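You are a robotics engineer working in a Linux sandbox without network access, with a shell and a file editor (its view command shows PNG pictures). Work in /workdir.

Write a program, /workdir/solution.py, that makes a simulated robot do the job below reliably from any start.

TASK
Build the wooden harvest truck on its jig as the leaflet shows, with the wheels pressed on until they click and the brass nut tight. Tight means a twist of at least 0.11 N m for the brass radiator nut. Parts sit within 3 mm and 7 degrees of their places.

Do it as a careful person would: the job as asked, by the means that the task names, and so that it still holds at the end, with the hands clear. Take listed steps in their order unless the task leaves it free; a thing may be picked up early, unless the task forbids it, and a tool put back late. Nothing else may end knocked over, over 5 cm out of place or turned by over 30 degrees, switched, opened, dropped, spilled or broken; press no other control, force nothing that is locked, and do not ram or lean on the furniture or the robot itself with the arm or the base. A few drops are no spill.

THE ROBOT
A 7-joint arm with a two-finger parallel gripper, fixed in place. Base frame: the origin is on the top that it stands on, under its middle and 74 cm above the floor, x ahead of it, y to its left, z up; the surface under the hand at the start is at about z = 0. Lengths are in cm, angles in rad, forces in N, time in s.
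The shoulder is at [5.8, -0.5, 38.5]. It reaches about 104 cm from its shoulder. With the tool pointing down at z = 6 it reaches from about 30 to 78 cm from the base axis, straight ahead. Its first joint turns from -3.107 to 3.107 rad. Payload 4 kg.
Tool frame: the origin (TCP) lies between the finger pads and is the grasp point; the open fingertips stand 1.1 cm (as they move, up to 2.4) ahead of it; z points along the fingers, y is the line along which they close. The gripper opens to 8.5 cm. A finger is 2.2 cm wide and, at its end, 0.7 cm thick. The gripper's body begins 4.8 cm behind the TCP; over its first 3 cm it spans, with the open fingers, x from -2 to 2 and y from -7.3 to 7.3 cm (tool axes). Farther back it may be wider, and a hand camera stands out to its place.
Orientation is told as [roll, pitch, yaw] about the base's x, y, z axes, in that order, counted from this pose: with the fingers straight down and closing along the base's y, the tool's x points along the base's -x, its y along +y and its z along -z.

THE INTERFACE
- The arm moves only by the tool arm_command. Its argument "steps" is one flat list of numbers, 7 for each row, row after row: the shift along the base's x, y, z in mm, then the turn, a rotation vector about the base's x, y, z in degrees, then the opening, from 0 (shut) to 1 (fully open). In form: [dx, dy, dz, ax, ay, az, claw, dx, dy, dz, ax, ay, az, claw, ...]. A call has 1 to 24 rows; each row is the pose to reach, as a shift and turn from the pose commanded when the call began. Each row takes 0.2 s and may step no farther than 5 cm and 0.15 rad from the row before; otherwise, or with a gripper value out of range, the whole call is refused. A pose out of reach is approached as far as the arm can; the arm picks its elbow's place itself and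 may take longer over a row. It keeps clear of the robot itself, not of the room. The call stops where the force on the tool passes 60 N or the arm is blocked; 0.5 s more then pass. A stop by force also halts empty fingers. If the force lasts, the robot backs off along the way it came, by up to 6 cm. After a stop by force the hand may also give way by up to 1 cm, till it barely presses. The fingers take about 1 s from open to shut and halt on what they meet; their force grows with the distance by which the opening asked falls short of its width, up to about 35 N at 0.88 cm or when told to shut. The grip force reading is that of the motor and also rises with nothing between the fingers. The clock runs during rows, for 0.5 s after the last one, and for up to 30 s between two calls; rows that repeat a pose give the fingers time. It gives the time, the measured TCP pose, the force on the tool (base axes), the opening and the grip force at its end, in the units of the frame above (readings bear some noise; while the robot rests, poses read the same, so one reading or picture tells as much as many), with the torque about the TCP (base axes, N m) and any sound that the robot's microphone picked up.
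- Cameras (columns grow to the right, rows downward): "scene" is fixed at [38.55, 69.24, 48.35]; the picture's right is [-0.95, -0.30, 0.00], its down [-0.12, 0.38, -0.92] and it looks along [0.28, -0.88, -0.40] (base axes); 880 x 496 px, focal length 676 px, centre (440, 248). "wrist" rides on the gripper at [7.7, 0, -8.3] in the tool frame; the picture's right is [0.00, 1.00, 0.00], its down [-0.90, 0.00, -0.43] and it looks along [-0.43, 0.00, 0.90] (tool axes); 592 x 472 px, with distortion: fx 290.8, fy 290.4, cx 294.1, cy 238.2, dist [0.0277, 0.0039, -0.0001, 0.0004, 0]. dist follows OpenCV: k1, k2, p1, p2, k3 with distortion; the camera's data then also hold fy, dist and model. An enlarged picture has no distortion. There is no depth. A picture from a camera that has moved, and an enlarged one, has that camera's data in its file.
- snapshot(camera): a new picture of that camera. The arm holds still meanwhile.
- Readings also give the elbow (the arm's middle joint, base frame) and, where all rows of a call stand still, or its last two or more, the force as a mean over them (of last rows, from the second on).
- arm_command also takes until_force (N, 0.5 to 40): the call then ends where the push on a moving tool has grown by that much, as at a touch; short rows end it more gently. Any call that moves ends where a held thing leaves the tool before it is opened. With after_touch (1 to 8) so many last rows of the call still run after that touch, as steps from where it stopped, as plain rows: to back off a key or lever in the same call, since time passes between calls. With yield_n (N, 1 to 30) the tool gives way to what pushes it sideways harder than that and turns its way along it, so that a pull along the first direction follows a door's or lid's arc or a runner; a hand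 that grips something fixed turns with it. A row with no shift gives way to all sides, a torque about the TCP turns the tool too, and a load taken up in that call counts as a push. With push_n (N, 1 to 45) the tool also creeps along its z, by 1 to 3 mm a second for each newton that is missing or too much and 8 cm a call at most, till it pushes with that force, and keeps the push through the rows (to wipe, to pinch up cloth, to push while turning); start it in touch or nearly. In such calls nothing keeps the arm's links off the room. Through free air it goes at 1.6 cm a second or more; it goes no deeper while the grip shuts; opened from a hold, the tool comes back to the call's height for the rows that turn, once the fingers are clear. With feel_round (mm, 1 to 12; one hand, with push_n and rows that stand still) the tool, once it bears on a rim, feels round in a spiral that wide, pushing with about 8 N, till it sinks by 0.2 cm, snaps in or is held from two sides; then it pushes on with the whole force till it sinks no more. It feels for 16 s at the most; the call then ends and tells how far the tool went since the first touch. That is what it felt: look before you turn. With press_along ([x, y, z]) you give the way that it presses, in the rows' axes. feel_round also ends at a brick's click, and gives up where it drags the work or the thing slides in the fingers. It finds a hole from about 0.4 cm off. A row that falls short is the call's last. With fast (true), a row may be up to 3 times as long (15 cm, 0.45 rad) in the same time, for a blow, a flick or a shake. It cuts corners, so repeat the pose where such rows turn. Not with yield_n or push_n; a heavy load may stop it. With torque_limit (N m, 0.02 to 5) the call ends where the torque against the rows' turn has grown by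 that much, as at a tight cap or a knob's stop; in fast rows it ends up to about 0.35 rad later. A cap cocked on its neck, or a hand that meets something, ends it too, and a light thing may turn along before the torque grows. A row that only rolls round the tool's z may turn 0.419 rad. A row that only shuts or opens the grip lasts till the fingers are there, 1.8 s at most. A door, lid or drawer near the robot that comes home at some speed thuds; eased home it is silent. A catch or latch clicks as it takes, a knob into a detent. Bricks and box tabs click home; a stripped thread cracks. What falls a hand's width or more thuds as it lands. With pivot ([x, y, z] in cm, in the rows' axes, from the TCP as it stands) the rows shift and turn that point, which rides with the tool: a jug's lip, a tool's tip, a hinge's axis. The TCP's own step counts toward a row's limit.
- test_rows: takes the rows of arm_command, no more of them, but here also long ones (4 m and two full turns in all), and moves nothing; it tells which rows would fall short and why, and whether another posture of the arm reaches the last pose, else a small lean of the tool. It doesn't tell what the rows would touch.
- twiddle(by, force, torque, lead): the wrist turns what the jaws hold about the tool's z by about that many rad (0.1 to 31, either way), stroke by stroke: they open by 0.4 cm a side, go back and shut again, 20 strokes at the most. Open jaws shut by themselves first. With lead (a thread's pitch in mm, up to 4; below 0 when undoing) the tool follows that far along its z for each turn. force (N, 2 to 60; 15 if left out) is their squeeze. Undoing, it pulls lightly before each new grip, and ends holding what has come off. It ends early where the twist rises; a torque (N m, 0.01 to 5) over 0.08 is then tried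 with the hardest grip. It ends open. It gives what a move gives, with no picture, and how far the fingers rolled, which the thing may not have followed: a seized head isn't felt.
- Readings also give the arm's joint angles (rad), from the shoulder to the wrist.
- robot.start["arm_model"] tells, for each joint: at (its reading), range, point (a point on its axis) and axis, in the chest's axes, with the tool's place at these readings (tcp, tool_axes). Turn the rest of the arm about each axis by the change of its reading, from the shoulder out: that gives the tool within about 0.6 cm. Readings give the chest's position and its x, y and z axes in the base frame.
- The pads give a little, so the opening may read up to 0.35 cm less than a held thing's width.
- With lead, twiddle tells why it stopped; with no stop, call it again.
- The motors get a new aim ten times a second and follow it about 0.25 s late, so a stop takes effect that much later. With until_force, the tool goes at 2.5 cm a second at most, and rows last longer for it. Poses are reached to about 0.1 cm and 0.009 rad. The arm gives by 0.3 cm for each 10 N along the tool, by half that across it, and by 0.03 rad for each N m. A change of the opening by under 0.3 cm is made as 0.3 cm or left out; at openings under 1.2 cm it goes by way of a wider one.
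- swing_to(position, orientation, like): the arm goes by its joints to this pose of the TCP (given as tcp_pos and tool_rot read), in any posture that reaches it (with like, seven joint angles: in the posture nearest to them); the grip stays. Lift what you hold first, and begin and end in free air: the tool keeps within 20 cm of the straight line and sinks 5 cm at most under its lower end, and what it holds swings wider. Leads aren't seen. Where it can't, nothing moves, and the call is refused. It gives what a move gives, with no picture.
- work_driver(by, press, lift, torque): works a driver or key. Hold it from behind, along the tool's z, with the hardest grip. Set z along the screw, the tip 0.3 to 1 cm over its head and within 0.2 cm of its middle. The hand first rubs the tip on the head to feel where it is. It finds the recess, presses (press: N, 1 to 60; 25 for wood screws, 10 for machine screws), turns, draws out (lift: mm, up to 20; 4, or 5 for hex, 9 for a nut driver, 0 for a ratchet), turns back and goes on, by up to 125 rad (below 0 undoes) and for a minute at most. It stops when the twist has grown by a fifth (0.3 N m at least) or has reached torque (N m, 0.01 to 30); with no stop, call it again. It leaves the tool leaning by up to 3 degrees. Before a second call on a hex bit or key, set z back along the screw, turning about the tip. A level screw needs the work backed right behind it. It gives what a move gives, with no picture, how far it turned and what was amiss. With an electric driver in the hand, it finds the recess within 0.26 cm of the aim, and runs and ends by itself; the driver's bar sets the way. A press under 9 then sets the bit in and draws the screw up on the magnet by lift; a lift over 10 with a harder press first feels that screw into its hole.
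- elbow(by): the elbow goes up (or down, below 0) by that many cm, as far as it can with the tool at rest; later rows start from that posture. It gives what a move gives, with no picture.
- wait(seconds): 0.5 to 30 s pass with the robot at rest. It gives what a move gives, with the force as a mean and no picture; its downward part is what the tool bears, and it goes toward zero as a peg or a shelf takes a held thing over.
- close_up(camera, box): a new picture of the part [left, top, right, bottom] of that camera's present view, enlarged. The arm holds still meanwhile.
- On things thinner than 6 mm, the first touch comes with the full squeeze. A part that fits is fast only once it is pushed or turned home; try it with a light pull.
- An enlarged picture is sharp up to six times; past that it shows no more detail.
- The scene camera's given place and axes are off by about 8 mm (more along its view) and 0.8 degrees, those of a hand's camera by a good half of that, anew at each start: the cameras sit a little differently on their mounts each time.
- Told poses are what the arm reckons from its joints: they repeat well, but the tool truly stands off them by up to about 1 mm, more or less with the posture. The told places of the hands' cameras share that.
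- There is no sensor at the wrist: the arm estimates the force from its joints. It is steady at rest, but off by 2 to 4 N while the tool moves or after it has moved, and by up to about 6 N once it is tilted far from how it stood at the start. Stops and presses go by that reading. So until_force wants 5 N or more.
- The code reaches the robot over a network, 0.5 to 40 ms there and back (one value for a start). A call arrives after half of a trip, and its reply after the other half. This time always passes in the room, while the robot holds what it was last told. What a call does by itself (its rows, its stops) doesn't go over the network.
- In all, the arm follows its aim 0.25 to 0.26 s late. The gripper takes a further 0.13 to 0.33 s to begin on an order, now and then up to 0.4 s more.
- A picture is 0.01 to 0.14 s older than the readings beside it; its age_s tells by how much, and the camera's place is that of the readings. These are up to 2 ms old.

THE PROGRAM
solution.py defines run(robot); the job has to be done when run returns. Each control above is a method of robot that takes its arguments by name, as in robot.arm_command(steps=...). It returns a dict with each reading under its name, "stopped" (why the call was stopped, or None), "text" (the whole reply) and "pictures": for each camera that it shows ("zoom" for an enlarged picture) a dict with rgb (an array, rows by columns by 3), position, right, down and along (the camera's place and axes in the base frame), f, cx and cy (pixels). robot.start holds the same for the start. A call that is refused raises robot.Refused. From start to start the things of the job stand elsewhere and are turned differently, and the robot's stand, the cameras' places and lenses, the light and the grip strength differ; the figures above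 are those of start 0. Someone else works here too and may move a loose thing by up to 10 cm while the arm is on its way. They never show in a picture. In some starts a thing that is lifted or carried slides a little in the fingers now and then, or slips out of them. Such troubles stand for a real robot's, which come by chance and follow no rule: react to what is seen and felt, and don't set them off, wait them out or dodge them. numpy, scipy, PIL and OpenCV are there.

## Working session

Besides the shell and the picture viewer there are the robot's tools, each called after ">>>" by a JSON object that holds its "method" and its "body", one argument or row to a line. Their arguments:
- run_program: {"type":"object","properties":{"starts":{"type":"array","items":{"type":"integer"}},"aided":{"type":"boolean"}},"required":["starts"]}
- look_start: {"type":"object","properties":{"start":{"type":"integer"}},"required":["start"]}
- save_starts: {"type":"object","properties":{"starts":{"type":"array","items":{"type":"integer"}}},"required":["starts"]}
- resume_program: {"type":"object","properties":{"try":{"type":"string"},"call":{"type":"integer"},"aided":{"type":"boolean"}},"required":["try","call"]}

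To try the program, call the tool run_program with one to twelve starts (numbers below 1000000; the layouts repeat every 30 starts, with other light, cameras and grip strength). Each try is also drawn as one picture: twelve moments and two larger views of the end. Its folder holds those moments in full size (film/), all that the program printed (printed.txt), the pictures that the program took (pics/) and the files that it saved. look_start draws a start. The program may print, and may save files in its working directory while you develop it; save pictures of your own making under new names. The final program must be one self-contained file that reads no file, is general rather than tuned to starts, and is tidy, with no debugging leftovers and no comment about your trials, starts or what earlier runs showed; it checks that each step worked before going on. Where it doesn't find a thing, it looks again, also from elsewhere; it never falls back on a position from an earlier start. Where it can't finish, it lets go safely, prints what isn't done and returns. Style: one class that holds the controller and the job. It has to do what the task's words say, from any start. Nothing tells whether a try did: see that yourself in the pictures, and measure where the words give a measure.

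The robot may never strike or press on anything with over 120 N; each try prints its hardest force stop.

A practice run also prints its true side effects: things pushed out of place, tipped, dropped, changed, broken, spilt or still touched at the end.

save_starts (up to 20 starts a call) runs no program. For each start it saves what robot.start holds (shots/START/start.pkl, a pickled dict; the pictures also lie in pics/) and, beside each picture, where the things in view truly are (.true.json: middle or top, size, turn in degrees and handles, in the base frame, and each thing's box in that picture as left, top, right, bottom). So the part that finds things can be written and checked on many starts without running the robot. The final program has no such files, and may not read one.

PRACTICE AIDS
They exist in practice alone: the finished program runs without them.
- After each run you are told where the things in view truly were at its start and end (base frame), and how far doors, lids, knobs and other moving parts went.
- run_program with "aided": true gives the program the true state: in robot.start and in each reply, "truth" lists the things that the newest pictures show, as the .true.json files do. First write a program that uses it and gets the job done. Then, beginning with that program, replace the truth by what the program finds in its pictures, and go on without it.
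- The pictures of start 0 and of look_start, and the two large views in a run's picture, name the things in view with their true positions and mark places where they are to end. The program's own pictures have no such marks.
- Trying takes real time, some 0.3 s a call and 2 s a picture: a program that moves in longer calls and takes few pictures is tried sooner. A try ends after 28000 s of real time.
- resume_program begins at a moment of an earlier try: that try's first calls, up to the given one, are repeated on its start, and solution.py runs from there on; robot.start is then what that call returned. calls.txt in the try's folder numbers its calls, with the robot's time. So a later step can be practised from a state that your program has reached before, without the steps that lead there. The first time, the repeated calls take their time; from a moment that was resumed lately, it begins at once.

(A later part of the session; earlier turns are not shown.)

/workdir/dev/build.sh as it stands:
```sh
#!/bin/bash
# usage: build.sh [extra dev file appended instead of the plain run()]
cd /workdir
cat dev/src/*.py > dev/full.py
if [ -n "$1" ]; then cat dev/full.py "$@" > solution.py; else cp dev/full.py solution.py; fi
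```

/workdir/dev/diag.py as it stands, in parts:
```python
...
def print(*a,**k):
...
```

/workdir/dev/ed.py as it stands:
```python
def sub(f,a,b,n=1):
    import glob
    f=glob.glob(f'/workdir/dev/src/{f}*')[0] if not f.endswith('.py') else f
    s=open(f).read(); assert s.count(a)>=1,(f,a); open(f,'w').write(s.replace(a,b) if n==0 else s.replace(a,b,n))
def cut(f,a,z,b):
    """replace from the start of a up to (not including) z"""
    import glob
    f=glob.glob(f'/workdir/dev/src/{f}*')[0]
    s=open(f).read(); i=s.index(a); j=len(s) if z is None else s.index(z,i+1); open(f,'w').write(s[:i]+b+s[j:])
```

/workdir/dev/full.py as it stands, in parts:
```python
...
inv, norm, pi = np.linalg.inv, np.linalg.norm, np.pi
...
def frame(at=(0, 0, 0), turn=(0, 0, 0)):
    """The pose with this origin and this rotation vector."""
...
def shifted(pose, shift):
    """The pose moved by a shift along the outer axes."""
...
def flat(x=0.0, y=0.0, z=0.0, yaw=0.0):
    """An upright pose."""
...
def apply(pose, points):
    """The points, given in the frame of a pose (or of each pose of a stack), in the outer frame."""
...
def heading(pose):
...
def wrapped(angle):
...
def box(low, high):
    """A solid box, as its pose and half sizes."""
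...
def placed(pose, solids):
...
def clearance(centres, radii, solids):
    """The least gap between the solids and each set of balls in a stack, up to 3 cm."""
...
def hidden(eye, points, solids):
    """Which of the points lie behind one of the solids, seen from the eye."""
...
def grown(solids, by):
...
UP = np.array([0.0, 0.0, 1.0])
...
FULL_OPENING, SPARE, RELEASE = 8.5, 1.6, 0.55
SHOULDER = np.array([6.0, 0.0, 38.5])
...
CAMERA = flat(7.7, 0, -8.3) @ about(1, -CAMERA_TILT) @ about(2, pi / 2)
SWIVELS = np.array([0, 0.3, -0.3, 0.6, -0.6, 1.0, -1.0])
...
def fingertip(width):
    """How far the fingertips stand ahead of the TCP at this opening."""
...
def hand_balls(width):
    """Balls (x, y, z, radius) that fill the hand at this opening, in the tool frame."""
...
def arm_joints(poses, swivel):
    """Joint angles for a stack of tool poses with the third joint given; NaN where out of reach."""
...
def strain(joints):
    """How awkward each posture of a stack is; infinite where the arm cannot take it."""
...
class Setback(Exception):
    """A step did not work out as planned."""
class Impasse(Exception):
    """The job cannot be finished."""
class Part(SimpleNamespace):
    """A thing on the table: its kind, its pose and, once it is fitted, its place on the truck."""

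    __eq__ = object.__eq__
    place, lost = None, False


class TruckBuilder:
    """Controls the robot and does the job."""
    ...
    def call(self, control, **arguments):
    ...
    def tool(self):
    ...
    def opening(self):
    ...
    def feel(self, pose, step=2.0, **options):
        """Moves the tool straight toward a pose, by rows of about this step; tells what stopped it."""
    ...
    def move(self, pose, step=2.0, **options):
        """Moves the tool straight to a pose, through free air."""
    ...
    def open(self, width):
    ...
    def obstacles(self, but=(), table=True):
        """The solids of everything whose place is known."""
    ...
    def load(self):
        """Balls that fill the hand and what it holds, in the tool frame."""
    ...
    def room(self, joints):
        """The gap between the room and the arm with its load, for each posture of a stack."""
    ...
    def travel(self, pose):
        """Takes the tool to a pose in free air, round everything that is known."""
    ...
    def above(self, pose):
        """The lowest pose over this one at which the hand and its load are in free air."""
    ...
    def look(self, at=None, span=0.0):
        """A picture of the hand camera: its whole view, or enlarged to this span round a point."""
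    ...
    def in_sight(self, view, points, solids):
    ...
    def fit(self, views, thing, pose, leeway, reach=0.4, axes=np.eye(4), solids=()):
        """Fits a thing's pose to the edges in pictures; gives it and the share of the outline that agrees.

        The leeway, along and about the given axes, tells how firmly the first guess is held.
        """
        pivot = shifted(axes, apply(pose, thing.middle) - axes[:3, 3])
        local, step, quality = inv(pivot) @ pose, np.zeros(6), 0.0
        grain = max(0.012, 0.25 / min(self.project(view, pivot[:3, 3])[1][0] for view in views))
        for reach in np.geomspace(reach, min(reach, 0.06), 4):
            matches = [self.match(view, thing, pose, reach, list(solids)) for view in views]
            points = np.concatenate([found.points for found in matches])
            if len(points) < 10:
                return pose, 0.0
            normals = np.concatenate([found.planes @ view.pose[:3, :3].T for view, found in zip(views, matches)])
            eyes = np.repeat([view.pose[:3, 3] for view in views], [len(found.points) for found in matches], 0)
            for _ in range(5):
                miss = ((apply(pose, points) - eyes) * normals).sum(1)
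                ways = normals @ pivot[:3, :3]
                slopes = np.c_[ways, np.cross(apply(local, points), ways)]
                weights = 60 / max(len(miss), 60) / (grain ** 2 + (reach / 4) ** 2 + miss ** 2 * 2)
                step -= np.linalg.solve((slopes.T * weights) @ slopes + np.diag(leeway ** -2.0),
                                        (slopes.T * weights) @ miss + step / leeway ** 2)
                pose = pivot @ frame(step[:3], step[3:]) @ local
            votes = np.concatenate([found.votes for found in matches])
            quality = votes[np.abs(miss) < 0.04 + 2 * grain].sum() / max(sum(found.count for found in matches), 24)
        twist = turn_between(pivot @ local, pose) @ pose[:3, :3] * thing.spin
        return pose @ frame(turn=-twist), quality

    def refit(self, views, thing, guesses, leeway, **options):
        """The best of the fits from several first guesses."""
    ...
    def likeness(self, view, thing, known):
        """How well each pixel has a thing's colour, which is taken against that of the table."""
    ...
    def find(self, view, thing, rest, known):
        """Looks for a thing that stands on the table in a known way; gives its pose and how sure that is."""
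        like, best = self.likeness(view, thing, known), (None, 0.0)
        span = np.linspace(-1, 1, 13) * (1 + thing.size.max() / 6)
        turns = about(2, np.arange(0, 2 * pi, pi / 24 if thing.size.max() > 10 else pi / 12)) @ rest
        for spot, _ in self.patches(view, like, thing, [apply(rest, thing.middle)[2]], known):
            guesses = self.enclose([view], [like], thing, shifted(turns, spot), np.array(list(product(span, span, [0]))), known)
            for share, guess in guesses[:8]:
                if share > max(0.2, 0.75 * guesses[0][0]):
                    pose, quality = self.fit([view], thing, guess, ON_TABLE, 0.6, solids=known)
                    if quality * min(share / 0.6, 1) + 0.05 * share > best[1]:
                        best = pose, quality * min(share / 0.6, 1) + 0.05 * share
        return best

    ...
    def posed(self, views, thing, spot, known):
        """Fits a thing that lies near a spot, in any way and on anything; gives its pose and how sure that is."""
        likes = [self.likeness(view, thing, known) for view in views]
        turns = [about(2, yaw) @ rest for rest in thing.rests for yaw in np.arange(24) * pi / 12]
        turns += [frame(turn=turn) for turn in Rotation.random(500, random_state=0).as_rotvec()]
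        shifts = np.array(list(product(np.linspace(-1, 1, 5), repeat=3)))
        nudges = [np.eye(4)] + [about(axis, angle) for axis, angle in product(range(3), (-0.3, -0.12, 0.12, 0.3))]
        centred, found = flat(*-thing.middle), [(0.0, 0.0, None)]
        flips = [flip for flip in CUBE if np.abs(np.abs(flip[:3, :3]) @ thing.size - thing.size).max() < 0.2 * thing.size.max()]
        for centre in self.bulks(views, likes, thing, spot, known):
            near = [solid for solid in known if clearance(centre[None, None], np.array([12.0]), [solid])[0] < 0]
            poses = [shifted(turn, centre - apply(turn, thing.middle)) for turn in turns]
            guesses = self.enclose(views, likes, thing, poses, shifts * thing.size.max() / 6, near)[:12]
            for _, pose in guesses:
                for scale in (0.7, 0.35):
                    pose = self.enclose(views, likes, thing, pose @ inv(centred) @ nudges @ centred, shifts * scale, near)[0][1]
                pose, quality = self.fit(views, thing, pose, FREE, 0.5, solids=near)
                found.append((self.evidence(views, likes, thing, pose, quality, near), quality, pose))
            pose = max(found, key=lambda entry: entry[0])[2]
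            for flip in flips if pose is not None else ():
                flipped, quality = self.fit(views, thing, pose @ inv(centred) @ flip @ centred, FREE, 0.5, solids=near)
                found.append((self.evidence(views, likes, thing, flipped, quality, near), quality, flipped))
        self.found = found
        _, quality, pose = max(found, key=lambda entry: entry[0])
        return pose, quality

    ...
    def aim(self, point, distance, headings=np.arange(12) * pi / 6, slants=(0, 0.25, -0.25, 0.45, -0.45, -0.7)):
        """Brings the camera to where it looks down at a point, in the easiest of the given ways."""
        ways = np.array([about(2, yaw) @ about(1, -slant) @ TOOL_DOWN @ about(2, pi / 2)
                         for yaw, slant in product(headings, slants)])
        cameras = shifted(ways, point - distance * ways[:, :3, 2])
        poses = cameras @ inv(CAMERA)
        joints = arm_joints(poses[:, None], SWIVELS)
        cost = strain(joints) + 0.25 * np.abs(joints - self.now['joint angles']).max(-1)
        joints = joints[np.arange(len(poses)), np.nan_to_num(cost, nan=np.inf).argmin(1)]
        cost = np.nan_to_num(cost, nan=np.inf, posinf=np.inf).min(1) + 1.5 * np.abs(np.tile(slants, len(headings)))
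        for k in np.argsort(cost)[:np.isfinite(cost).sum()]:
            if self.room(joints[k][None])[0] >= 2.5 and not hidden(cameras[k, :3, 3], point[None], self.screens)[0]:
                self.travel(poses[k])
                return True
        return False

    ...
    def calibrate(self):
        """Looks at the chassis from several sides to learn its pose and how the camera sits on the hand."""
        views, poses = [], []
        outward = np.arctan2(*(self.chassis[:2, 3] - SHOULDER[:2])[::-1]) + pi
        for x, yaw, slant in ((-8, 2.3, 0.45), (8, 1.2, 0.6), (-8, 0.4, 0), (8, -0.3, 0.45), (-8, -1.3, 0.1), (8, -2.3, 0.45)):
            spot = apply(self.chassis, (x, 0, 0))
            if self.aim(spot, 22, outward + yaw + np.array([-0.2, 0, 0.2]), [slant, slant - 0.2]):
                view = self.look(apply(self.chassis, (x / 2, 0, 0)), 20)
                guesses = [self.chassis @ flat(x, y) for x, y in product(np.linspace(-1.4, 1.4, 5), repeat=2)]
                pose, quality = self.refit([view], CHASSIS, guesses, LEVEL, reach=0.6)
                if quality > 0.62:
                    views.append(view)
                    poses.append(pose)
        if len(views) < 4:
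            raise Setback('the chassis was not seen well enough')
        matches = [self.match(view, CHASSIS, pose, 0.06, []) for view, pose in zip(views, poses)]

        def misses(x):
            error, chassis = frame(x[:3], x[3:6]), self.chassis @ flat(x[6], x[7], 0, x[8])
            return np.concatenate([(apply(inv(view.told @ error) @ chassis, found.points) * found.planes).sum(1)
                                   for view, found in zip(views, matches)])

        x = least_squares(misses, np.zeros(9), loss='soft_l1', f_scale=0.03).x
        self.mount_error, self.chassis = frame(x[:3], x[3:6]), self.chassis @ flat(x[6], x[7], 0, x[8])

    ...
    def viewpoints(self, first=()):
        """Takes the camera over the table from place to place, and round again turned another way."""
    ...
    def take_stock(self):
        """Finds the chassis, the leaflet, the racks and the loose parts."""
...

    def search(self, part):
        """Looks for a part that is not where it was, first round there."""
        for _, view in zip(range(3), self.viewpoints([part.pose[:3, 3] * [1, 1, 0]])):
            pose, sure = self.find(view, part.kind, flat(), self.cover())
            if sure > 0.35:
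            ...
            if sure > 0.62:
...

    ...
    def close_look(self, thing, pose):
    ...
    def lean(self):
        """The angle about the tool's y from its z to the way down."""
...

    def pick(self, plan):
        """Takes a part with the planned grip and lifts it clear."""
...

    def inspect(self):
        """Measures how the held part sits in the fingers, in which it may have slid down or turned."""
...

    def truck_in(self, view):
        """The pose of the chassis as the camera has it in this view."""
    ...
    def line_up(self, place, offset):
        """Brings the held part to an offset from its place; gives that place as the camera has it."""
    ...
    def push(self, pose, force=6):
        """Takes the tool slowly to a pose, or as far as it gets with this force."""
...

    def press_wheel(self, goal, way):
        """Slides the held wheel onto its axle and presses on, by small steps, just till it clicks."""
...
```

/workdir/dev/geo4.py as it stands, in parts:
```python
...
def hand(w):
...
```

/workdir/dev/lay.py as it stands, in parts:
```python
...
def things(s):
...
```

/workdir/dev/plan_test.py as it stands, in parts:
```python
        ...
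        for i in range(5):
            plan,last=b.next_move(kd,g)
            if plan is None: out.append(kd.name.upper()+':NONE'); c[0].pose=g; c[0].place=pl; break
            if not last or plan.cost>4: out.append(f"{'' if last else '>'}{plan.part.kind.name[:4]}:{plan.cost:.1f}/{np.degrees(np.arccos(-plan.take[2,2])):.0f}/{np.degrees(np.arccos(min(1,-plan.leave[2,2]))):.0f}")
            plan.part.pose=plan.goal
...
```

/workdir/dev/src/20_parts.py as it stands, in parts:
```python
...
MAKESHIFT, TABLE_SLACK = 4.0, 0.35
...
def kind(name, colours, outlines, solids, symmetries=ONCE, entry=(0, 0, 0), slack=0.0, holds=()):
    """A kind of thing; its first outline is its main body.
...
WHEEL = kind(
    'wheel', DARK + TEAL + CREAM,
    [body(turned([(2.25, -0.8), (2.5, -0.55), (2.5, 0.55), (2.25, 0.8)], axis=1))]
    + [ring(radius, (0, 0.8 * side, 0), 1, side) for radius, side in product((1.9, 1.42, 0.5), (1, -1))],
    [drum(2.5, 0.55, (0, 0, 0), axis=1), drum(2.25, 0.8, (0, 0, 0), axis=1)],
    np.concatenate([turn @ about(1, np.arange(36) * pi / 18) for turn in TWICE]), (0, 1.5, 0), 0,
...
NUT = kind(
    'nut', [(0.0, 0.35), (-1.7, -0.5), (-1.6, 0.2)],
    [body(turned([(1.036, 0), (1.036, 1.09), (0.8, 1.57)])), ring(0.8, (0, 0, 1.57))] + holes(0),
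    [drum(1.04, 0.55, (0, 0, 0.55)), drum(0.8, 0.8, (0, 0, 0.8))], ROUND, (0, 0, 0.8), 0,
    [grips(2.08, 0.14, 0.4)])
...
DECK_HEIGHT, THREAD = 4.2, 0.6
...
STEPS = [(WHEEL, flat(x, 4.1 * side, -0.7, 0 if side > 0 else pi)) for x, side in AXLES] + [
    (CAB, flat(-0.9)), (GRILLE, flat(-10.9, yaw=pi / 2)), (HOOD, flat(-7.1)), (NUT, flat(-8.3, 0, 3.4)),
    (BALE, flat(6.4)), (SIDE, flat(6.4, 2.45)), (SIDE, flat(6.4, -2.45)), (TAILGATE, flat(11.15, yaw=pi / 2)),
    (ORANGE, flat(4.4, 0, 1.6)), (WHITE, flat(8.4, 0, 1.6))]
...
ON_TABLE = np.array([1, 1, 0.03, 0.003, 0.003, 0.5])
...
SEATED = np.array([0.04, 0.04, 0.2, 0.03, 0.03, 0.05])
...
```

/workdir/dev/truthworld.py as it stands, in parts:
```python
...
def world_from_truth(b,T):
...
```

```bash
cd /workdir && cat > dev/src/50_plan.py <<'E'
    # Choosing grips.

    def rate(self, part, pose, grips, wanted, taking=False, fitting=False):
        """The cost of each wanted grip for taking a part from a pose or leaving it there, and the part's way round for it."""
        thing, (holds, widths, costs) = part.kind, grips
        ways = pose @ thing.symmetries
        slants, rolls = (ways[:, 2, :3] @ holds[:, :3, axis].T for axis in (2, 1))
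        live = wanted & (slants < -0.4) & (np.abs(rolls) < 0.7)
        if thing.spin.any():
            live[np.arange(len(ways)) % 3 > 0] &= costs < MAKESHIFT
        if fitting and thing is NUT:
            live &= (slants < -0.997) & (norm(holds[:, :2, 3], axis=1) < 0.2)
        cost = np.where(live, 1.5 * np.arccos(np.clip(-slants, -1, 1)) + np.abs(rolls), np.inf)
        slack = 0 if taking else thing.slack * (not self.engaged(part, pose)) if fitting else TABLE_SLACK
        lift = 1.3 * fitting * pose[:3, :3] @ thing.entry
        others = self.obstacles([part])
        own = placed(shifted(pose, slack * UP), thing.solids)
        least = 0.1 if grips is thing.grips else -0.05
        for width in np.unique(widths[live.any(0)]):
            way, hold = np.nonzero(live & (widths == width))
            tools = shifted(ways[way] @ holds[hold], slack * UP)
            carried = [tools, shifted(tools, lift), shifted(tools, lift + 3 * UP)]
            empty = [tools @ flat(z=-back) for back in (0, 2, 4, 7)]
            shut, opened = hand_balls(width), hand_balls(min(width + (SPARE if taking else RELEASE), FULL_OPENING))
            extra = np.zeros(len(tools))
            for stack, balls, solids in ((carried, shut, others), (empty, opened, others + own)):
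                for poses in stack:
                    good = np.isfinite(extra)
                    gap = clearance(apply(poses[good], balls[:, :3]), balls[:, 3], solids)
                    extra[good] += np.where(gap > least, 0.5 * np.maximum(0.3 - gap, 0), np.inf)
            good = np.isfinite(extra)
            extra[good] += sum(strain(arm_joints(poses[good, None], SWIVELS)) for poses in (tools, carried[-1], empty[-1])).min(1) / 3
            good = np.isfinite(extra)
            for poses, spot in ((empty[-1], pose), (carried[-1], shifted(pose, lift + 3 * UP)), (empty[1], pose)) if good.any() else ():
                points = apply(spot, thing.middle + np.outer([0, 0.4, -0.4], thing.size * [1, 0, 0.5]))
                extra[good] += 0.4 * sum(hidden(point, (poses[good] @ CAMERA)[:, :3, 3], grown(others, -0.2)) for point in points)
            cost[way, hold] += extra
        return cost.min(0), ways[cost.argmin(0)]

    @staticmethod
    def misses(thing, pose, goal):
        """How far each point of a part is from where it is at a goal, in the goal's axes."""
        return min(apply(pose - goal @ thing.symmetries, thing.skin) @ goal[:3, :3], key=lambda miss: np.abs(miss).max())

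    def engaged(self, part, goal):
        """Whether a part is on the pins of a goal, if not all the way."""
        pose, depth = self.tool() @ self.in_hand if part is self.held else part.pose, norm(part.kind.entry)
        miss, way = self.misses(part.kind, pose, goal), part.kind.entry / depth
        return norm(np.cross(miss, way), axis=1).max() < 0.7 and np.abs(miss @ way).mean() < depth - 0.3

    def in_the_way(self, thing, goal):
        """The loose parts that a thing would touch on its last stretch to a goal."""
        entry = goal[:3, :3] @ thing.entry
        points = np.concatenate([apply(goal, np.r_[thing.skin, [thing.middle]]) + 1.3 * share * entry for share in (0, 0.5, 1)])
        return [other for other in self.loose() if other is not self.held and not other.lost
                and clearance(points[None], np.zeros(len(points)), placed(other.pose, other.kind.solids))[0] < 0.7]

    def transfers(self, part, goals, limit, fitting=False):
        """For each goal the best single grip, of a cost below the limit, that takes a part there; or None."""
        if part is self.held:
            grips = inv(self.in_hand)[None], np.array([self.width]), np.zeros(1)
            take_cost, starts = np.zeros(1), [part.pose]
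        else:
            grips = part.kind.grips
            take_cost, starts = self.rate(part, part.pose, grips, grips[2] < limit, taking=True)
        for goal in goals:
            cost, ends = self.rate(part, goal, grips, np.isfinite(take_cost), fitting=fitting)
            cost += take_cost + grips[2]
            k = cost.argmin()
            plan = SimpleNamespace(part=part, cost=cost[k], width=grips[1][k], take=starts[k] @ grips[0][k], goal=ends[k], fitting=fitting)
            yield plan if np.isfinite(plan.cost) else None

    def free_spots(self, part):
        """The handiest places on the table where a part can be put down and taken up again."""
        spots = apply(self.chassis, list(product(np.arange(-39, 40, 3), np.arange(-15, 22, 3), [-DECK_HEIGHT])))
        solids = self.obstacles([part], table=False) + placed(self.chassis, [box((-13, -7, -4), (13, 7, 5))])
        gap = sum(clearance(spots[:, None] + UP, np.array([radius]), solids) for radius in (3, 6))
        cost = np.abs(norm(spots[:, :2] - SHOULDER[:2], axis=1) - 46) / 8 + norm(spots - part.pose[:3, 3], axis=1) / 30 - gap
        cost[gap < part.kind.size.max() - 6] = np.inf
        for _ in range(4):
            spot = spots[cost.argmin()]
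            if np.isfinite(cost.min()):
                yield spot
            cost[norm(spots - spot, axis=1) < 8] = np.inf

    def detour(self, part, limit, goal=None):
        """The first of the fewest moves that take a part to a goal by way of free spots, or just to a free spot; or None."""
        thing, stages = part.kind, []
        for spot, rest in product(self.free_spots(part), thing.rests[:1 if limit == MAKESHIFT else None]):
            if apply(rest, thing.outlines[0][0])[:, 2].min() < 0.2:
                repeats = (thing.symmetries[:, :3, :3] @ rest[2, :3] @ rest[2, :3] > 0.999).sum()
                stages += [flat(*spot, yaw) @ rest for yaw in np.arange(0, 2 * pi / repeats, pi / 4)]
        plans = list(self.transfers(part, stages, limit))
        firsts = np.array([plan.cost + apply(plan.goal, thing.middle)[2] / 2 if plan else np.inf for plan in plans])
        if np.isinf(firsts).all():
            return None
        if goal is None:
            return plans[firsts.argmin()]
        allowed = thing.grips[2] < limit
        onward = self.rate(part, goal, thing.grips, allowed, fitting=True)[0]
        for _ in range(3):
            values = np.array([(self.rate(part, stage, thing.grips, np.isfinite(onward), taking=True)[0] + onward + thing.grips[2]).min()
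                               for stage in stages])
            if np.isfinite(firsts + values).any():
                return plans[(firsts + values).argmin()]
            onward = np.min([onward] + [self.rate(part, stages[k], thing.grips, allowed)[0] + values[k]
                                        for k in np.argsort(values)[:min(np.isfinite(values).sum(), 24)]], 0)
        return None

    def put_aside(self, part):
        return self.detour(part, MAKESHIFT) or self.detour(part, np.inf)

    def best_move(self, parts, goal):
        """The best move that takes one of the parts to a goal, or toward it; or None."""
        for limit in (MAKESHIFT, np.inf):
            plans = [plan for part in parts for plan in self.transfers(part, [goal], limit, fitting=True) if plan]
            if plans:
                return min(plans, key=lambda plan: plan.cost)
            for part in parts:
                plan = not self.engaged(part, goal) and self.detour(part, limit, goal)
                if plan:
                    return plan
        return None

    def next_move(self, thing, goal):
        """The next move toward getting a part of a kind to a goal, which may be to clear the way; or None."""
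        blocking = self.in_the_way(thing, goal)
        if self.held:
            return self.held.kind is thing and not blocking and self.best_move([self.held], goal) or self.put_aside(self.held)
        parts = [part for part in blocking if part.kind is thing][:1] or [part for part in self.loose() if part.kind is thing and not part.lost]
        for other in blocking:
            if other not in parts:
                return self.put_aside(other)
        plan = self.best_move(parts, goal)
        everything = self.parts
        neighbours = sorted((other for other in self.loose() if other not in parts and not other.lost),
                            key=lambda other: min(norm((other.pose - pose)[:3, 3]) for pose in (goal, parts[0].pose)))
        for count in range(min(len(neighbours), 3) * (not plan)):
            self.parts = [other for other in everything if other not in neighbours[:count + 1]]
            helps, self.parts = self.best_move(parts[:1], goal), everything
            if helps:
                return self.put_aside(neighbours[count])
        return plan

E
cat > /tmp/e1.py <<'E'
import sys; sys.path.insert(0,'/workdir/dev')
from ed import *
sub('30',"    place, lost = None, False\n","    place, lost, fast = None, False, False\n")
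sub('30','"""A thing on the table: its kind, its pose and, once it is fitted, its place on the truck."""','"""A thing on the table: its kind, its pose and, once it is fitted, its place on the truck.\n\n    A wheel that has clicked and a nut that is tight are fast.\n    """')
sub('45',"""        for _ in range(5):
            peak = np.unravel_index(cover.argmax(), cover.shape)
            if cover[peak] > 0.06:
                yield grid[peak], cover[peak]
""","""        for _ in range(5 * len(heights)):
            peak = np.unravel_index(cover.argmax(), cover.shape)
            if cover[peak] > 0.06:
                yield grid[peak] + heights[np.argmax(covers, 0)[peak]] * UP, cover[peak]
""")
sub('45',"shifted(turns, spot), np.array","shifted(turns, spot * [1, 1, 0]), np.array")
sub('45',"        self.found = found\n","")
sub('45',"1.5 * np.abs(np.tile(slants, len(headings)))","1.5 * np.abs(np.tile(slants, len(headings)) - slants[0])")
sub('45',"[slant, slant - 0.2]):","[slant, slant + 0.2]):")
sub('45',"((-8, 2.3, 0.45), (8, 1.2, 0.6), (-8, 0.4, 0), (8, -0.3, 0.45), (-8, -1.3, 0.1), (8, -2.3, 0.45))","((-8, 2.3, 0.25), (8, 1.2, 0.4), (-8, 0.4, -0.1), (8, -0.3, 0.25), (-8, -1.3, -0.1), (8, -2.3, 0.25))")
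cut('47',"    def search(",None,'''    def loose(self):
        """The parts that are not on the truck yet."""
        return [part for part in self.parts if part.kind.grips and part.place is None]

    def search(self, part):
        """Looks for a part that is not where it was, first round there."""
        self.open(FULL_OPENING)
        thing, last, tried = part.kind, part.pose[:3, 3] * [1, 1, 0], np.zeros((0, 3))
        for view in self.viewpoints([last]):
            known = self.cover()
            patches = list(self.patches(view, self.likeness(view, thing, known), thing, (1, 2.5, 5.5), grown(known, 0.2)))
            for _ in range(min(len(patches), 2)):
                tries = [(norm((tried - spot)[:, :2], axis=1) < 4).sum() for spot, _ in patches]
                k = np.argmax([plain / (8 + norm(spot - last)) / 3 ** count for (spot, plain), count in zip(patches, tries)])
                tried = np.r_[tried, [patches[k][0]]]
                self.study(patches[k][0], part, 0.4 * tries[k])
                if not part.lost:
                    return
        raise Impasse(f'the {thing.name} was not found')

    def study(self, spot, sought, turn):
        """Looks closely at a spot from several sides, for a lost part and for any others that it has disturbed."""
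        outward = np.arctan2(*(spot - SHOULDER)[1::-1]) + turn + np.array([-0.3, 0, 0.3])
        views = [self.look(spot, 10 + 1.2 * sought.kind.size.max()) for heading in (-2.2, -0.8, 0.8, 2.2)
                 if self.aim(spot, 21, outward + heading, (0.5, 0.3, 0.7, 0.1, 0.9))]
        nearby = [part for part in self.loose() if part is not sought and norm(part.pose[:3, 3] - spot) < 12]
        for part in nearby:
            middle, cover = apply(part.pose, [part.kind.middle]), self.cover(part)
            if sum(self.in_sight(view, middle, cover)[0] for view in views) > 1:
                pose, quality = self.fit(views, part.kind, part.pose, ON_TABLE, solids=cover)
                part.pose, part.lost = (pose, False) if quality > 0.55 else (part.pose, True)
        for part in [sought] + nearby:
            if part.lost and len(views) > 1:
                pose, quality = self.posed(views, part.kind, spot, self.cover())
                if quality > 0.6:
                    part.pose, part.lost = self.untwisted(part.kind, pose), False

    def untwisted(self, thing, pose):
        """The pose of a round thing, turned about its axis so that its x lies level or along the truck."""
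        axis = pose[:3, :3] @ thing.spin
        level = np.cross(UP, axis) if abs(axis[2]) < 0.98 else self.chassis[:3, 0]
        return pose @ frame(turn=thing.spin * np.arctan2(np.cross(pose[:3, 0], level) @ axis, pose[:3, 0] @ level))

''')
cut('60',"    def pick(","    def inspect(",'''    def grasp(self, plan):
        """Closes the fingers on a part with the planned grip."""
        part, thing = plan.part, plan.part.kind
        grip = inv(part.pose) @ plan.take
        self.open(plan.width + SPARE)
        self.travel(plan.take @ flat(z=-7))
        for back in (2.5, 0):
            guesses = [shifted(part.pose, (x, y, 0)) for x, y in product((0, -0.4, 0.4) if back else (0,), repeat=2)]
            pose, quality = self.refit([self.close_look(thing, part.pose)], thing, guesses, ON_TABLE, solids=self.cover(part))
            if quality < 0.55:
                part.lost = True
                raise Setback(f'the {thing.name} is not where it was')
            part.pose = pose
            self.move(pose @ grip @ flat(z=-back), 0.4 + back, until_force=8)
        self.open(0)
        if abs(self.opening() - plan.width) > 0.4 or self.opening() < 0.15:
            self.open(plan.width + SPARE)
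            part.lost = True
            raise Setback(f'the {thing.name} was not gripped')
        self.held, self.width, self.leant = part, max(plan.width, self.opening()), self.lean()
        self.gripped = self.in_hand = shifted(inv(grip), (inv(self.tool()) @ part.pose - inv(grip))[:3, 3] * [1, 0, 1])

    def lift(self):
        self.move(shifted(self.aimed, 1.5 * UP), 0.3)
        self.move(self.above(self.aimed))
        self.inspect()

''')
cut('60',"    def press_wheel(",None,'''    def lower(self, goal, slack, force=6):
        """Lowers the held part toward a goal, as far as the fingers have room."""
        balls = hand_balls(self.width + RELEASE)
        stops = shifted(np.tile(goal @ inv(self.in_hand), (8, 1, 1)), np.outer(np.linspace(-0.1, slack, 8), UP))
        self.push(stops[np.minimum(clearance(apply(stops, balls[:, :3]), balls[:, 3], self.obstacles()), 0.1).argmax()], force)

    def press_wheel(self, goal):
        """Slides the held wheel onto its axle and presses on, by small steps, just till it clicks."""
        home, at_rest = goal @ inv(self.in_hand), np.array(self.now['wrist_force'])
        way = -goal[:3, :3] @ WHEEL.entry / norm(WHEEL.entry)
        for depth in np.arange(max((self.aimed - home)[:3, 3] @ way, -0.2), 0.45, 0.06):
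            stopped = self.feel(shifted(home, depth * way), 0.1, until_force=8)
            self.held.fast = 'snap' in self.now['text']
            if self.held.fast or stopped or (at_rest - self.now['wrist_force']) @ way > 11:
                break
        return self.held.fast

    def screw_nut(self, goal):
        """Sets the held nut on its thread and turns it until it is tight."""
        height = (self.tool() @ self.in_hand - goal)[2, 3]
        self.feel(shifted(goal @ inv(self.in_hand), min(THREAD - 0.3, height - 0.1) * UP), 0.04, until_force=6)
        if (self.tool() @ self.in_hand - goal)[2, 3] > THREAD + 0.15:
            return False
        for _ in range(5):
            stopped = self.call('twiddle', by=30, force=15, torque=0.16, lead=1.0)
            self.aimed, self.claw = self.tool(), self.opening() / FULL_OPENING
            self.held.fast = 'torque asked for' in str(stopped)
            if stopped:
                break
            self.feel(shifted(self.aimed, ((goal - self.aimed)[2, 3] + fingertip(self.width) + 0.5) * UP))
        return True

    def set_on_pins(self, goal):
        """Lowers the held part onto its pins, feeling for them if it misses; tells whether it is on them."""
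        self.lower(goal, self.held.kind.slack, 12 if self.engaged(self.held, goal) else 6)
        self.inspect()
        if not self.engaged(self.held, goal):
            self.call('arm_command', steps=[0] * 21, push_n=7, feel_round=4, press_along=[0, 0, -1])
            self.aimed = self.tool()
            self.inspect()
        return self.engaged(self.held, goal)

    def insert(self, goal):
        """Carries the held part to its place on the truck, seats it, lets go and checks it."""
        part, thing, place = self.held, self.held.kind, inv(self.chassis) @ goal
        offset = goal[:3, :3] @ thing.entry * (1 + 0.35 / norm(thing.entry))
        seat = self.press_wheel if thing is WHEEL else self.screw_nut if thing is NUT else self.set_on_pins
        if self.engaged(part, goal):
            seat(goal)
        else:
            self.travel(self.above(shifted(goal @ inv(self.in_hand), offset)))
            for _ in range(4):
                seen = self.line_up(place, offset)
                if seat(seen):
                    break
                self.move(shifted(seen @ inv(self.in_hand), offset), 0.3)
            else:
                raise Setback(f'the {thing.name} does not go in')
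        self.let_go(goal)
        view = self.look()
        seen = self.truck_in(view) @ place
        guesses = [shifted(seen, height * UP) for height in np.arange(0, thing.slack + 0.3, 0.3)]
        pose, quality = self.refit([view], thing, guesses, SEATED, reach=0.25, solids=self.cover(part))
        part.pose, part.lost = self.chassis @ place, quality < 0.45 or not self.is_home(part, pose, seen)

    def is_home(self, part, pose, goal):
        """Whether a part at a pose is done with."""
        return np.abs(self.misses(part.kind, pose, goal)).max() < 0.25 and (part.fast or part.kind.slack > 0)

    def put_down(self, goal):
        """Sets the held part on the table."""
        self.travel(self.above(goal @ inv(self.in_hand)))
        self.inspect()
        self.move(shifted(goal @ inv(self.in_hand), 0.8 * UP), 1.0, until_force=8)
        self.lower(goal, TABLE_SLACK)
        self.let_go(goal)

    def let_go(self, pose):
        self.open(self.width + RELEASE)
        self.held.pose, self.held = pose, None
        self.move(self.aimed @ flat(z=-7), 0.7)

    # The job.

    def recover(self, thing, goal):
        """Gets back into free air after a setback, and takes note if the part has left the hand."""
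        self.call('wait', seconds=1)
        part = self.held
        if part and (abs(self.opening() - self.width) > 0.45 or self.opening() < 0.15):
            part.pose, part.lost, self.held = self.tool() @ self.in_hand, True, None
        elif part and part.kind is thing and self.engaged(part, goal):
            part.lost = True
            self.let_go(self.tool() @ self.in_hand)
        if not self.held and self.room(np.array([self.now['joint angles']]))[0] < 2:
            self.feel(self.aimed @ flat(z=-4), 1.0, until_force=10)
        self.feel(self.above(self.aimed), 1.0, until_force=10)

    def install(self, thing, place):
        """Gets a part of a kind to its place on the truck."""
        part = None
        for _ in range(24):
            goal = self.chassis @ place
            spare = [other for other in self.loose() if other.kind is thing]
            try:
                if part and part.lost:
                    self.search(part)
                elif all(other.lost for other in spare):
                    self.search(spare[0])
                for other in spare:
                    if other is not self.held and not other.lost and self.is_home(other, other.pose, goal):
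                        other.place = place
                        return
                plan = self.next_move(thing, goal)
                if not plan:
                    break
                part = plan.part
                if part is not self.held:
                    self.grasp(plan)
                    if not (plan.fitting and self.engaged(part, goal)):
                        self.lift()
                elif plan.fitting:
                    self.insert(plan.goal)
                else:
                    self.put_down(plan.goal)
            except Setback as setback:
                print(setback)
                self.recover(thing, goal)
        raise Impasse(f'the {thing.name} could not be fitted')

    def build(self):
        self.take_stock()
        for thing, place in STEPS:
            try:
                self.install(thing, place)
            except Impasse as impasse:
                print('IMPASSE', impasse)
                if self.held:
                    return
        self.feel(shifted(self.aimed, 10 * UP))


def run(robot):
    TruckBuilder(robot).build()
''')
s=open('/workdir/dev/plan_test.py').read()
s=s.replace("plan,last=b.next_move(kd,g)\n","plan=b.next_move(kd,g); last=plan and plan.fitting\n").replace("-plan.leave[2,2]","-(plan.goal@inv(plan.part.pose)@plan.take)[2,2]")
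open('/workdir/dev/plan_test.py','w').write(s)
E
python /tmp/e1.py && dev/build.sh; export OMP_NUM_THREADS=1 OPENBLAS_NUM_THREADS=1; (python dev/plan_test.py "range(0,10)" > /tmp/a.txt 2>&1 &  python dev/plan_test.py "range(10,20)" > /tmp/b.txt 2>&1; wait; cat /tmp/a.txt /tmp/b.txt)
```

```text
0 12.7s 
2 17.3s >hood:3.1/40/40 >nut:1.3/16/16
3 11.6s 
4 10.6s >nut:1.3/16/16
5 12.6s >nut:0.2/0/0
6 17.1s >hood:0.8/8/8
7 10.7s 
8 22.3s >oran:0.0/0/0 GRILLE:NONE >side:4.3/48/138 side:4.5/66/24 tail:6.1/30/30
9 18.3s >hood:0.1/0/0 >nut:0.2/0/0
10 16.7s >bale:0.2/0/0 cab:9.1/60/60 >hood:1.4/8/8
12 17.1s >bale:0.2/0/0 >oran:3.1/40/40
13 9.8s >nut:2.0/24/24
14 10.5s 
17 17.8s >hood:2.3/32/32 >nut:0.7/8/8
19 11.8s 
```

```bash
cd /workdir && cat > /tmp/s8.py <<'E'
import sys,time,pickle; sys.path.insert(0,'/workdir/dev')
exec(open('/workdir/dev/full.py').read())
from lay import things,short
exec(open('/workdir/dev/truthworld.py').read())
np.set_printoptions(precision=2,suppress=True,linewidth=160)
for s in range(20):
    T=things(s)
    R=SimpleNamespace(start=pickle.load(open(f'/workdir/shots/{s}/start.pkl','rb')))
    b=TruckBuilder(R); world_from_truth(b,T); o=[]
    for p in b.parts:
        d=p.pose[:2,3]-SHOULDER[:2]; r=norm(d)
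        if p.kind.grips and (r>68 or r<22): o.append('%s %.0f/%.0f'%(p.kind.name[:5],r,np.degrees(wrapped(heading(p.pose)-np.arctan2(d[1],d[0])))))
    print(s,b.chassis is not None and round(norm(b.chassis[:2,3]-SHOULDER[:2])),*o,sep='  ')
E
python /tmp/s8.py
```

```text
0  52  hood 77/-26  cab 90/169  bale 81/-48  white 21/53  wheel 71/154  wheel 69/157
1  False  hood 79/-16  cab 71/132
2  49  hood 91/-16  cab 73/158  grill 20/66  white 12/87  wheel 68/-137  wheel 71/-134  wheel 74/-132  nut 79/45
3  49  hood 75/-22  cab 83/-157  white 12/7  wheel 69/-147  wheel 71/-144
4  49  hood 81/30  cab 86/171  orang 18/86  white 18/24  wheel 70/-173  wheel 71/-169  wheel 71/-166  wheel 72/-163  nut 79/144
5  52  cab 75/165  wheel 79/147  wheel 76/150  wheel 75/152  wheel 73/155
6  42  cab 13/74  grill 69/-131  white 86/152
7  59  side 83/25  side 81/22  tailg 84/-153  grill 86/-151  bale 77/123  orang 73/-36
8  59  side 82/58  side 79/56  tailg 85/-121  grill 89/-119  bale 68/19
9  49  side 76/2  side 76/-1  tailg 76/-175  grill 76/-173
10  53  hood 75/75  cab 89/134  wheel 76/134  wheel 74/136  wheel 71/138  wheel 68/140
11  False  side 75/18  side 74/15  tailg 76/-159  grill 78/-157  white 88/-176  nut 69/-156
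12  51  side 77/13  side 76/10  tailg 78/-164  grill 79/-162  orang 92/86
13  53  cab 81/109  wheel 73/142  wheel 71/145  wheel 68/147  nut 85/-42
14  43  hood 83/-142  cab 73/155  tailg 20/44  grill 18/35  white 16/-87
15  False  grill 68/-159  bale 73/143  orang 86/-113  white 84/86  nut 20/67
16  False  hood 78/128  cab 79/165  wheel 75/147  wheel 73/149  wheel 71/152  wheel 69/155  nut 77/-25
17  54  hood 86/-24  cab 86/161  wheel 68/-163  wheel 69/-160  wheel 71/-157  nut 74/51
18  False  hood 86/71  cab 85/134  white 14/6  wheel 71/-167  wheel 72/-164  wheel 73/-161  wheel 75/-158
19  50  side 72/-1  side 72/-4  tailg 72/-178  grill 72/-175  white 83/69  nut 72/137
```

>>> {"method": "look_start", "body": {
  "start": 8
}}

```text
time: 0.0
tcp_pos: [12.45, 44.23, 36.72]
tool_rot: [0.0, 0.0, 0.0]
wrist_force: [0.0, 0.0, 0.0]
torque: [0.0, 0.0, 0.0]
opening: 8.53
grip_force: 0.0
joint angles: [1.384, 0.365, -0.056, 1.534, 0.021, 1.243, 1.7]
elbow: [9.31, 14.59, 77.8]
chest position: [-0.0, 0.01, 38.46]
chest axes: [[1.0, -0.0004, 0.0], [0.0004, 1.0, 0.0], [0.0, 0.0, 1.0]]
pictures: runs/019_start8/pics/000_scene.png, runs/019_start8/pics/000_wrist.png
```

```bash
cd /workdir && sed -i 's/\[:, 2\].min() < 0.2:/[:, 2].min() < 0.25:/' dev/src/50_plan.py && dev/build.sh && cat > dev/drop_plan_test.py <<'E'
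import sys,time,pickle; sys.path.insert(0,'/workdir/dev')
exec(open('/workdir/dev/full.py').read())
from lay import things,short
exec(open('/workdir/dev/truthworld.py').read())
np.set_printoptions(precision=2,suppress=True,linewidth=160)
def up(P):
    v=P[2,:3]; k=np.abs(v).argmax(); return ('+' if v[k]>0 else '-')+'xyz'[k]
tilt=lambda T: np.degrees(np.arccos(min(1,-T[2,2])))
for s in eval(sys.argv[1]):
    T=things(s); rng=np.random.default_rng(s)
    R=SimpleNamespace(start=pickle.load(open(f'/workdir/shots/{s}/start.pkl','rb')))
    b=TruckBuilder(R); world_from_truth(b,T)
    for n,(kd,pl) in enumerate(STEPS):
        c=[p for p in b.parts if p.kind is kd and p.place is None]
        if not c: continue
        g=b.chassis@pl; part=c[0]; home=part.pose
        for o in c[1:]: o.lost=True
        for rest in kd.rests if n not in (1,2,10,13) else []:
            if apply(rest,kd.outlines[0][0])[:,2].min()>0.25 or (len(sys.argv)>2 and kd.name not in sys.argv[2]): continue
            while True:
                at=home[:3,3]+(g-home)[:3,3]*rng.uniform(0,1)+rng.normal(0,4,3); P=flat(*at[:2],0,rng.uniform(0,2*pi))@rest
                pts=apply(P,np.r_[kd.skin,[kd.middle]])
                if clearance(pts[None],np.zeros(len(pts)),b.obstacles([part],table=False))[0]>0.1: break
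            part.pose=b.untwisted(kd,P); saved=[p.pose for p in b.parts]; out=[]; t0=time.time()
            for i in range(5):
                plan=b.next_move(kd,g)
                if plan is None: out.append('NONE'); break
                q=plan.part; cand=[(np.abs(apply(inv(plan.take),apply(q.pose@S,q.kind.skin))).sum(),S) for S in q.kind.symmetries[:1]]
                out.append(f"{'' if q is part else q.kind.name}[{plan.cost:.1f} w{plan.width:.1f} t{tilt(plan.take):.0f}]{'FIT' if plan.fitting else up(plan.goal)}")
                q.pose=plan.goal
                if plan.fitting: break
            print(s,kd.name,up(P),'r%.0f'%norm(P[:2,3]-SHOULDER[:2]),(inv(b.chassis)@P)[:2,3].round(),f'{time.time()-t0:.0f}s',*out,flush=True)
            for p,q in zip(b.parts,saved): p.pose=q
        for o in c[1:]: o.lost=False
        part.pose=g; part.place=pl
E
export OMP_NUM_THREADS=1 OPENBLAS_NUM_THREADS=1; (timeout 560 python dev/drop_plan_test.py "[3]" > /tmp/a.txt 2>&1 &  (python dev/plan_test.py "[8]"; timeout 500 python dev/drop_plan_test.py "[7]") > /tmp/b.txt 2>&1; wait; cat /tmp/a.txt /tmp/b.txt)
```

```text
3 wheel +z r58 [ -9. -15.] 1s [0.9 w5.0 t0]FIT
3 wheel +y r55 [-6. -7.] 5s [7.3 w5.0 t45]FIT
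3 wheel +z r77 [-27.   6.] 1s [2.0 w5.0 t13]FIT
3 wheel +y r49 [3. 9.] 6s [7.3 w5.0 t45]FIT
3 cab +z r74 [-23.  10.] 0s [0.6 w5.8 t8]FIT
3 cab +y r64 [-12.  14.] 0s [4.9 w5.6 t34]FIT
3 cab -y r66 [-14.  12.] 0s [4.6 w5.6 t50]FIT
3 cab -x r79 [-29.   5.] 0s [2.8 w5.8 t66]FIT
3 cab +x r78 [-29.   0.] 29s [6.0 w5.8 t15]+x [3.2 w5.8 t66]FIT
3 cab -z r80 [-30.   8.] 34s [7.1 w5.8 t60]+x [3.4 w5.8 t58]FIT
3 grille +y r40 [11.  5.] 9s [8.3 w3.2 t45]+x [3.2 w0.8 t58]FIT
3 grille -y r31 [18. -3.] 10s [7.6 w3.2 t30]+x [3.3 w0.8 t42]FIT
3 grille -x r37 [15.  7.] 18s [4.9 w0.8 t0]-x [2.8 w0.8 t66]FIT
3 grille +x r31 [18. -3.] 0s [3.1 w0.8 t50]FIT
3 grille -z r43 [10. 11.] 27s [6.8 w0.8 t45]-x [3.3 w0.8 t42]FIT
3 hood +z r77 [-28. -14.] 0s [2.4 w4.8 t16]FIT
3 hood +y r72 [-22. -19.] 19s [7.7 w3.4 t45]-x [6.0 w4.8 t66]FIT
3 hood -y r73 [-23. -22.] 19s [7.0 w3.4 t45]+x [6.8 w4.8 t50]FIT
3 hood -x r74 [-25. -18.] 0s [5.3 w4.8 t66]FIT
3 hood +x r70 [-20. -15.] 3s [3.4 w4.8 t34]+z [1.0 w4.8 t0]FIT
3 hood -z r73 [-24.  -7.] 17s [7.2 w4.8 t60]-x [6.0 w4.8 t66]FIT
3 nut +z r44 [ 5. -6.] 7s bale[0.7 w3.8 t8]+z [0.7 w2.1 t8]+z [0.3 w2.1 t0]FIT
3 nut +y r40 [  9. -14.] 1s [3.6 w2.1 t34]+z [0.3 w2.1 t0]FIT
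3 nut -z r60 [-11.  -5.] 8s NONE
3 bale +z r48 [ 1. -8.] 0s [2.2 w3.8 t16]FIT
3 bale +y r53 [ -4. -13.] 44s [6.8 w8.0 t30]+z [1.3 w3.8 t0]FIT
3 bale -x r47 [ 2. -9.] 0s [4.6 w3.8 t66]FIT
3 bale -z r48 [ 1. -9.] 19s [6.6 w3.8 t60]-x [4.5 w3.8 t66]FIT
3 side +y r39 [12.  6.] 2s NONE
3 side -x r32 [19.  3.] 18s [2.5 w0.7 t26]+x [4.4 w0.7 t66]FIT
3 side -z r40 [14. 12.] 21s [7.2 w0.4 t45]-x [4.4 w0.7 t66]FIT
3 tailgate +y r37 [11. -7.] 86s [5.6 w5.6 t0]-y [8.6 w2.6 t30]-x [3.2 w0.7 t50]FIT
3 tailgate -x r32 [19.  4.] 0s [4.1 w0.7 t50]FIT
3 tailgate -z r39 [12.  7.] 30s [6.9 w0.7 t45]-x [3.1 w0.7 t50]FIT
3 orange pumpkin +z r38 [11. -8.] 1s [0.3 w3.5 t0]FIT
3 orange pumpkin +y r36 [ 13. -10.] 28s [4.4 w3.5 t0]-y [3.8 w3.5 t34]FIT
8 73.3s >oran:0.0/0/0 >gril:7.2/45/45 >gril:8.0/30/60 >side:4.3/48/138 side:4.5/66/24 tail:6.1/30/30
7 wheel +z r45 [-12.   7.] 1s [2.5 w5.0 t0]FIT
7 wheel +y r46 [-11.   6.] 4s [7.5 w5.0 t45]FIT
7 wheel +z r61 [ 0. -5.] 0s [2.1 w5.0 t13]FIT
7 wheel +y r43 [-10.  16.] 41s [6.5 w5.0 t45]+z [0.9 w5.0 t0]FIT
7 cab +z r41 [-29.  -7.] 0s [0.0 w5.8 t0]FIT
7 cab +y r43 [-26.  -7.] 32s [4.8 w6.6 t0]+y [4.4 w5.6 t66]FIT
7 cab -y r44 [-25.  -8.] 0s [4.4 w5.6 t58]FIT
7 cab -x r38 [-30.  -3.] 0s [2.9 w5.8 t66]FIT
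7 cab +x r28 [-33.   6.] 0s [3.6 w5.8 t66]FIT
7 cab -z r43 [-28.  -9.] 33s [7.4 w5.8 t45]-x [3.0 w5.8 t58]FIT
7 grille +y r69 [ 8. -7.] 8s [6.7 w5.6 t0]+y [8.1 w5.6 t60]FIT
7 grille -y r67 [ 5. -9.] 52s [6.2 w5.6 t0]-y [7.5 w3.2 t60]+x [3.0 w0.8 t58]FIT
7 grille -x r80 [19. -9.] 0s [3.3 w0.8 t42]FIT
7 grille +x r68 [  4. -10.] 13s [4.8 w0.8 t0]+x [3.0 w0.8 t58]FIT
7 grille -z r72 [10. -8.] 15s [6.9 w0.8 t45]-x [3.0 w0.8 t58]FIT
7 hood +z r54 [-13. -10.] 0s [1.0 w4.8 t0]FIT
7 hood +y r53 [-16. -12.] 3s [4.5 w6.4 t26]+z [1.0 w4.8 t0]FIT
7 hood -y r48 [-17.  -6.] 3s [3.9 w6.4 t50]+z [1.0 w4.8 t0]FIT
7 hood -x r43 [-25.  -7.] 0s [4.2 w4.8 t42]FIT
7 hood +x r56 [-14. -15.] 0s [6.8 w4.8 t66]FIT
7 hood -z r51 [-17.  -9.] 26s [6.6 w4.8 t45]+x [5.8 w4.8 t66]FIT
7 nut +z r33 [-35.  -1.] 0s [0.8 w2.1 t0]FIT
7 nut +y r37 [-41.  -9.] 1s [3.5 w2.1 t34]+z [0.3 w2.1 t0]FIT
7 nut -z r45 [-20.  -5.] 18s [6.7 w2.1 t30]+y [3.5 w2.1 t34]+z [0.3 w2.1 t0]FIT
7 bale +z r74 [14. -7.] 2s [2.5 w3.8 t16]+z [1.3 w3.8 t0]FIT
7 bale +y r78 [ 13. -16.] 9s [7.2 w8.0 t30]+z [1.3 w3.8 t0]FIT
7 bale -x r61 [4. 4.] 2s [3.6 w3.8 t58]+z [1.3 w3.8 t0]FIT
7 bale -z r74 [13. -8.] 7s [7.1 w3.8 t30]-x [5.8 w3.8 t66]FIT
7 side +y r73 [13. -7.] 39s [7.5 w2.8 t15]+y [8.3 w2.8 t45]+x [4.6 w0.7 t66]FIT
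7 side -x r74 [18.  3.] 13s [5.8 w2.8 t30]-x [4.6 w0.7 t66]FIT
7 side -z r72 [17.  7.] 15s [6.8 w0.4 t45]-x [4.5 w0.7 t66]FIT
7 tailgate +y r74 [17. -1.] 59s [6.1 w5.6 t0]+y [8.4 w2.6 t45]+x [3.0 w0.7 t66]FIT
7 tailgate -x r71 [14.  3.] 13s [4.8 w0.7 t0]+x [2.9 w0.7 t66]FIT
7 tailgate -z r71 [16.  4.] 20s [6.7 w0.7 t45]+x [2.9 w0.7 t66]FIT
7 orange pumpkin +z r73 [ 10. -13.] 1s [0.6 w3.5 t8]FIT
7 orange pumpkin +y r72 [  6. -16.] 36s [4.8 w3.5 t15]+y [2.9 w3.5 t58]+z [0.1 w3.5 t0]FIT
```

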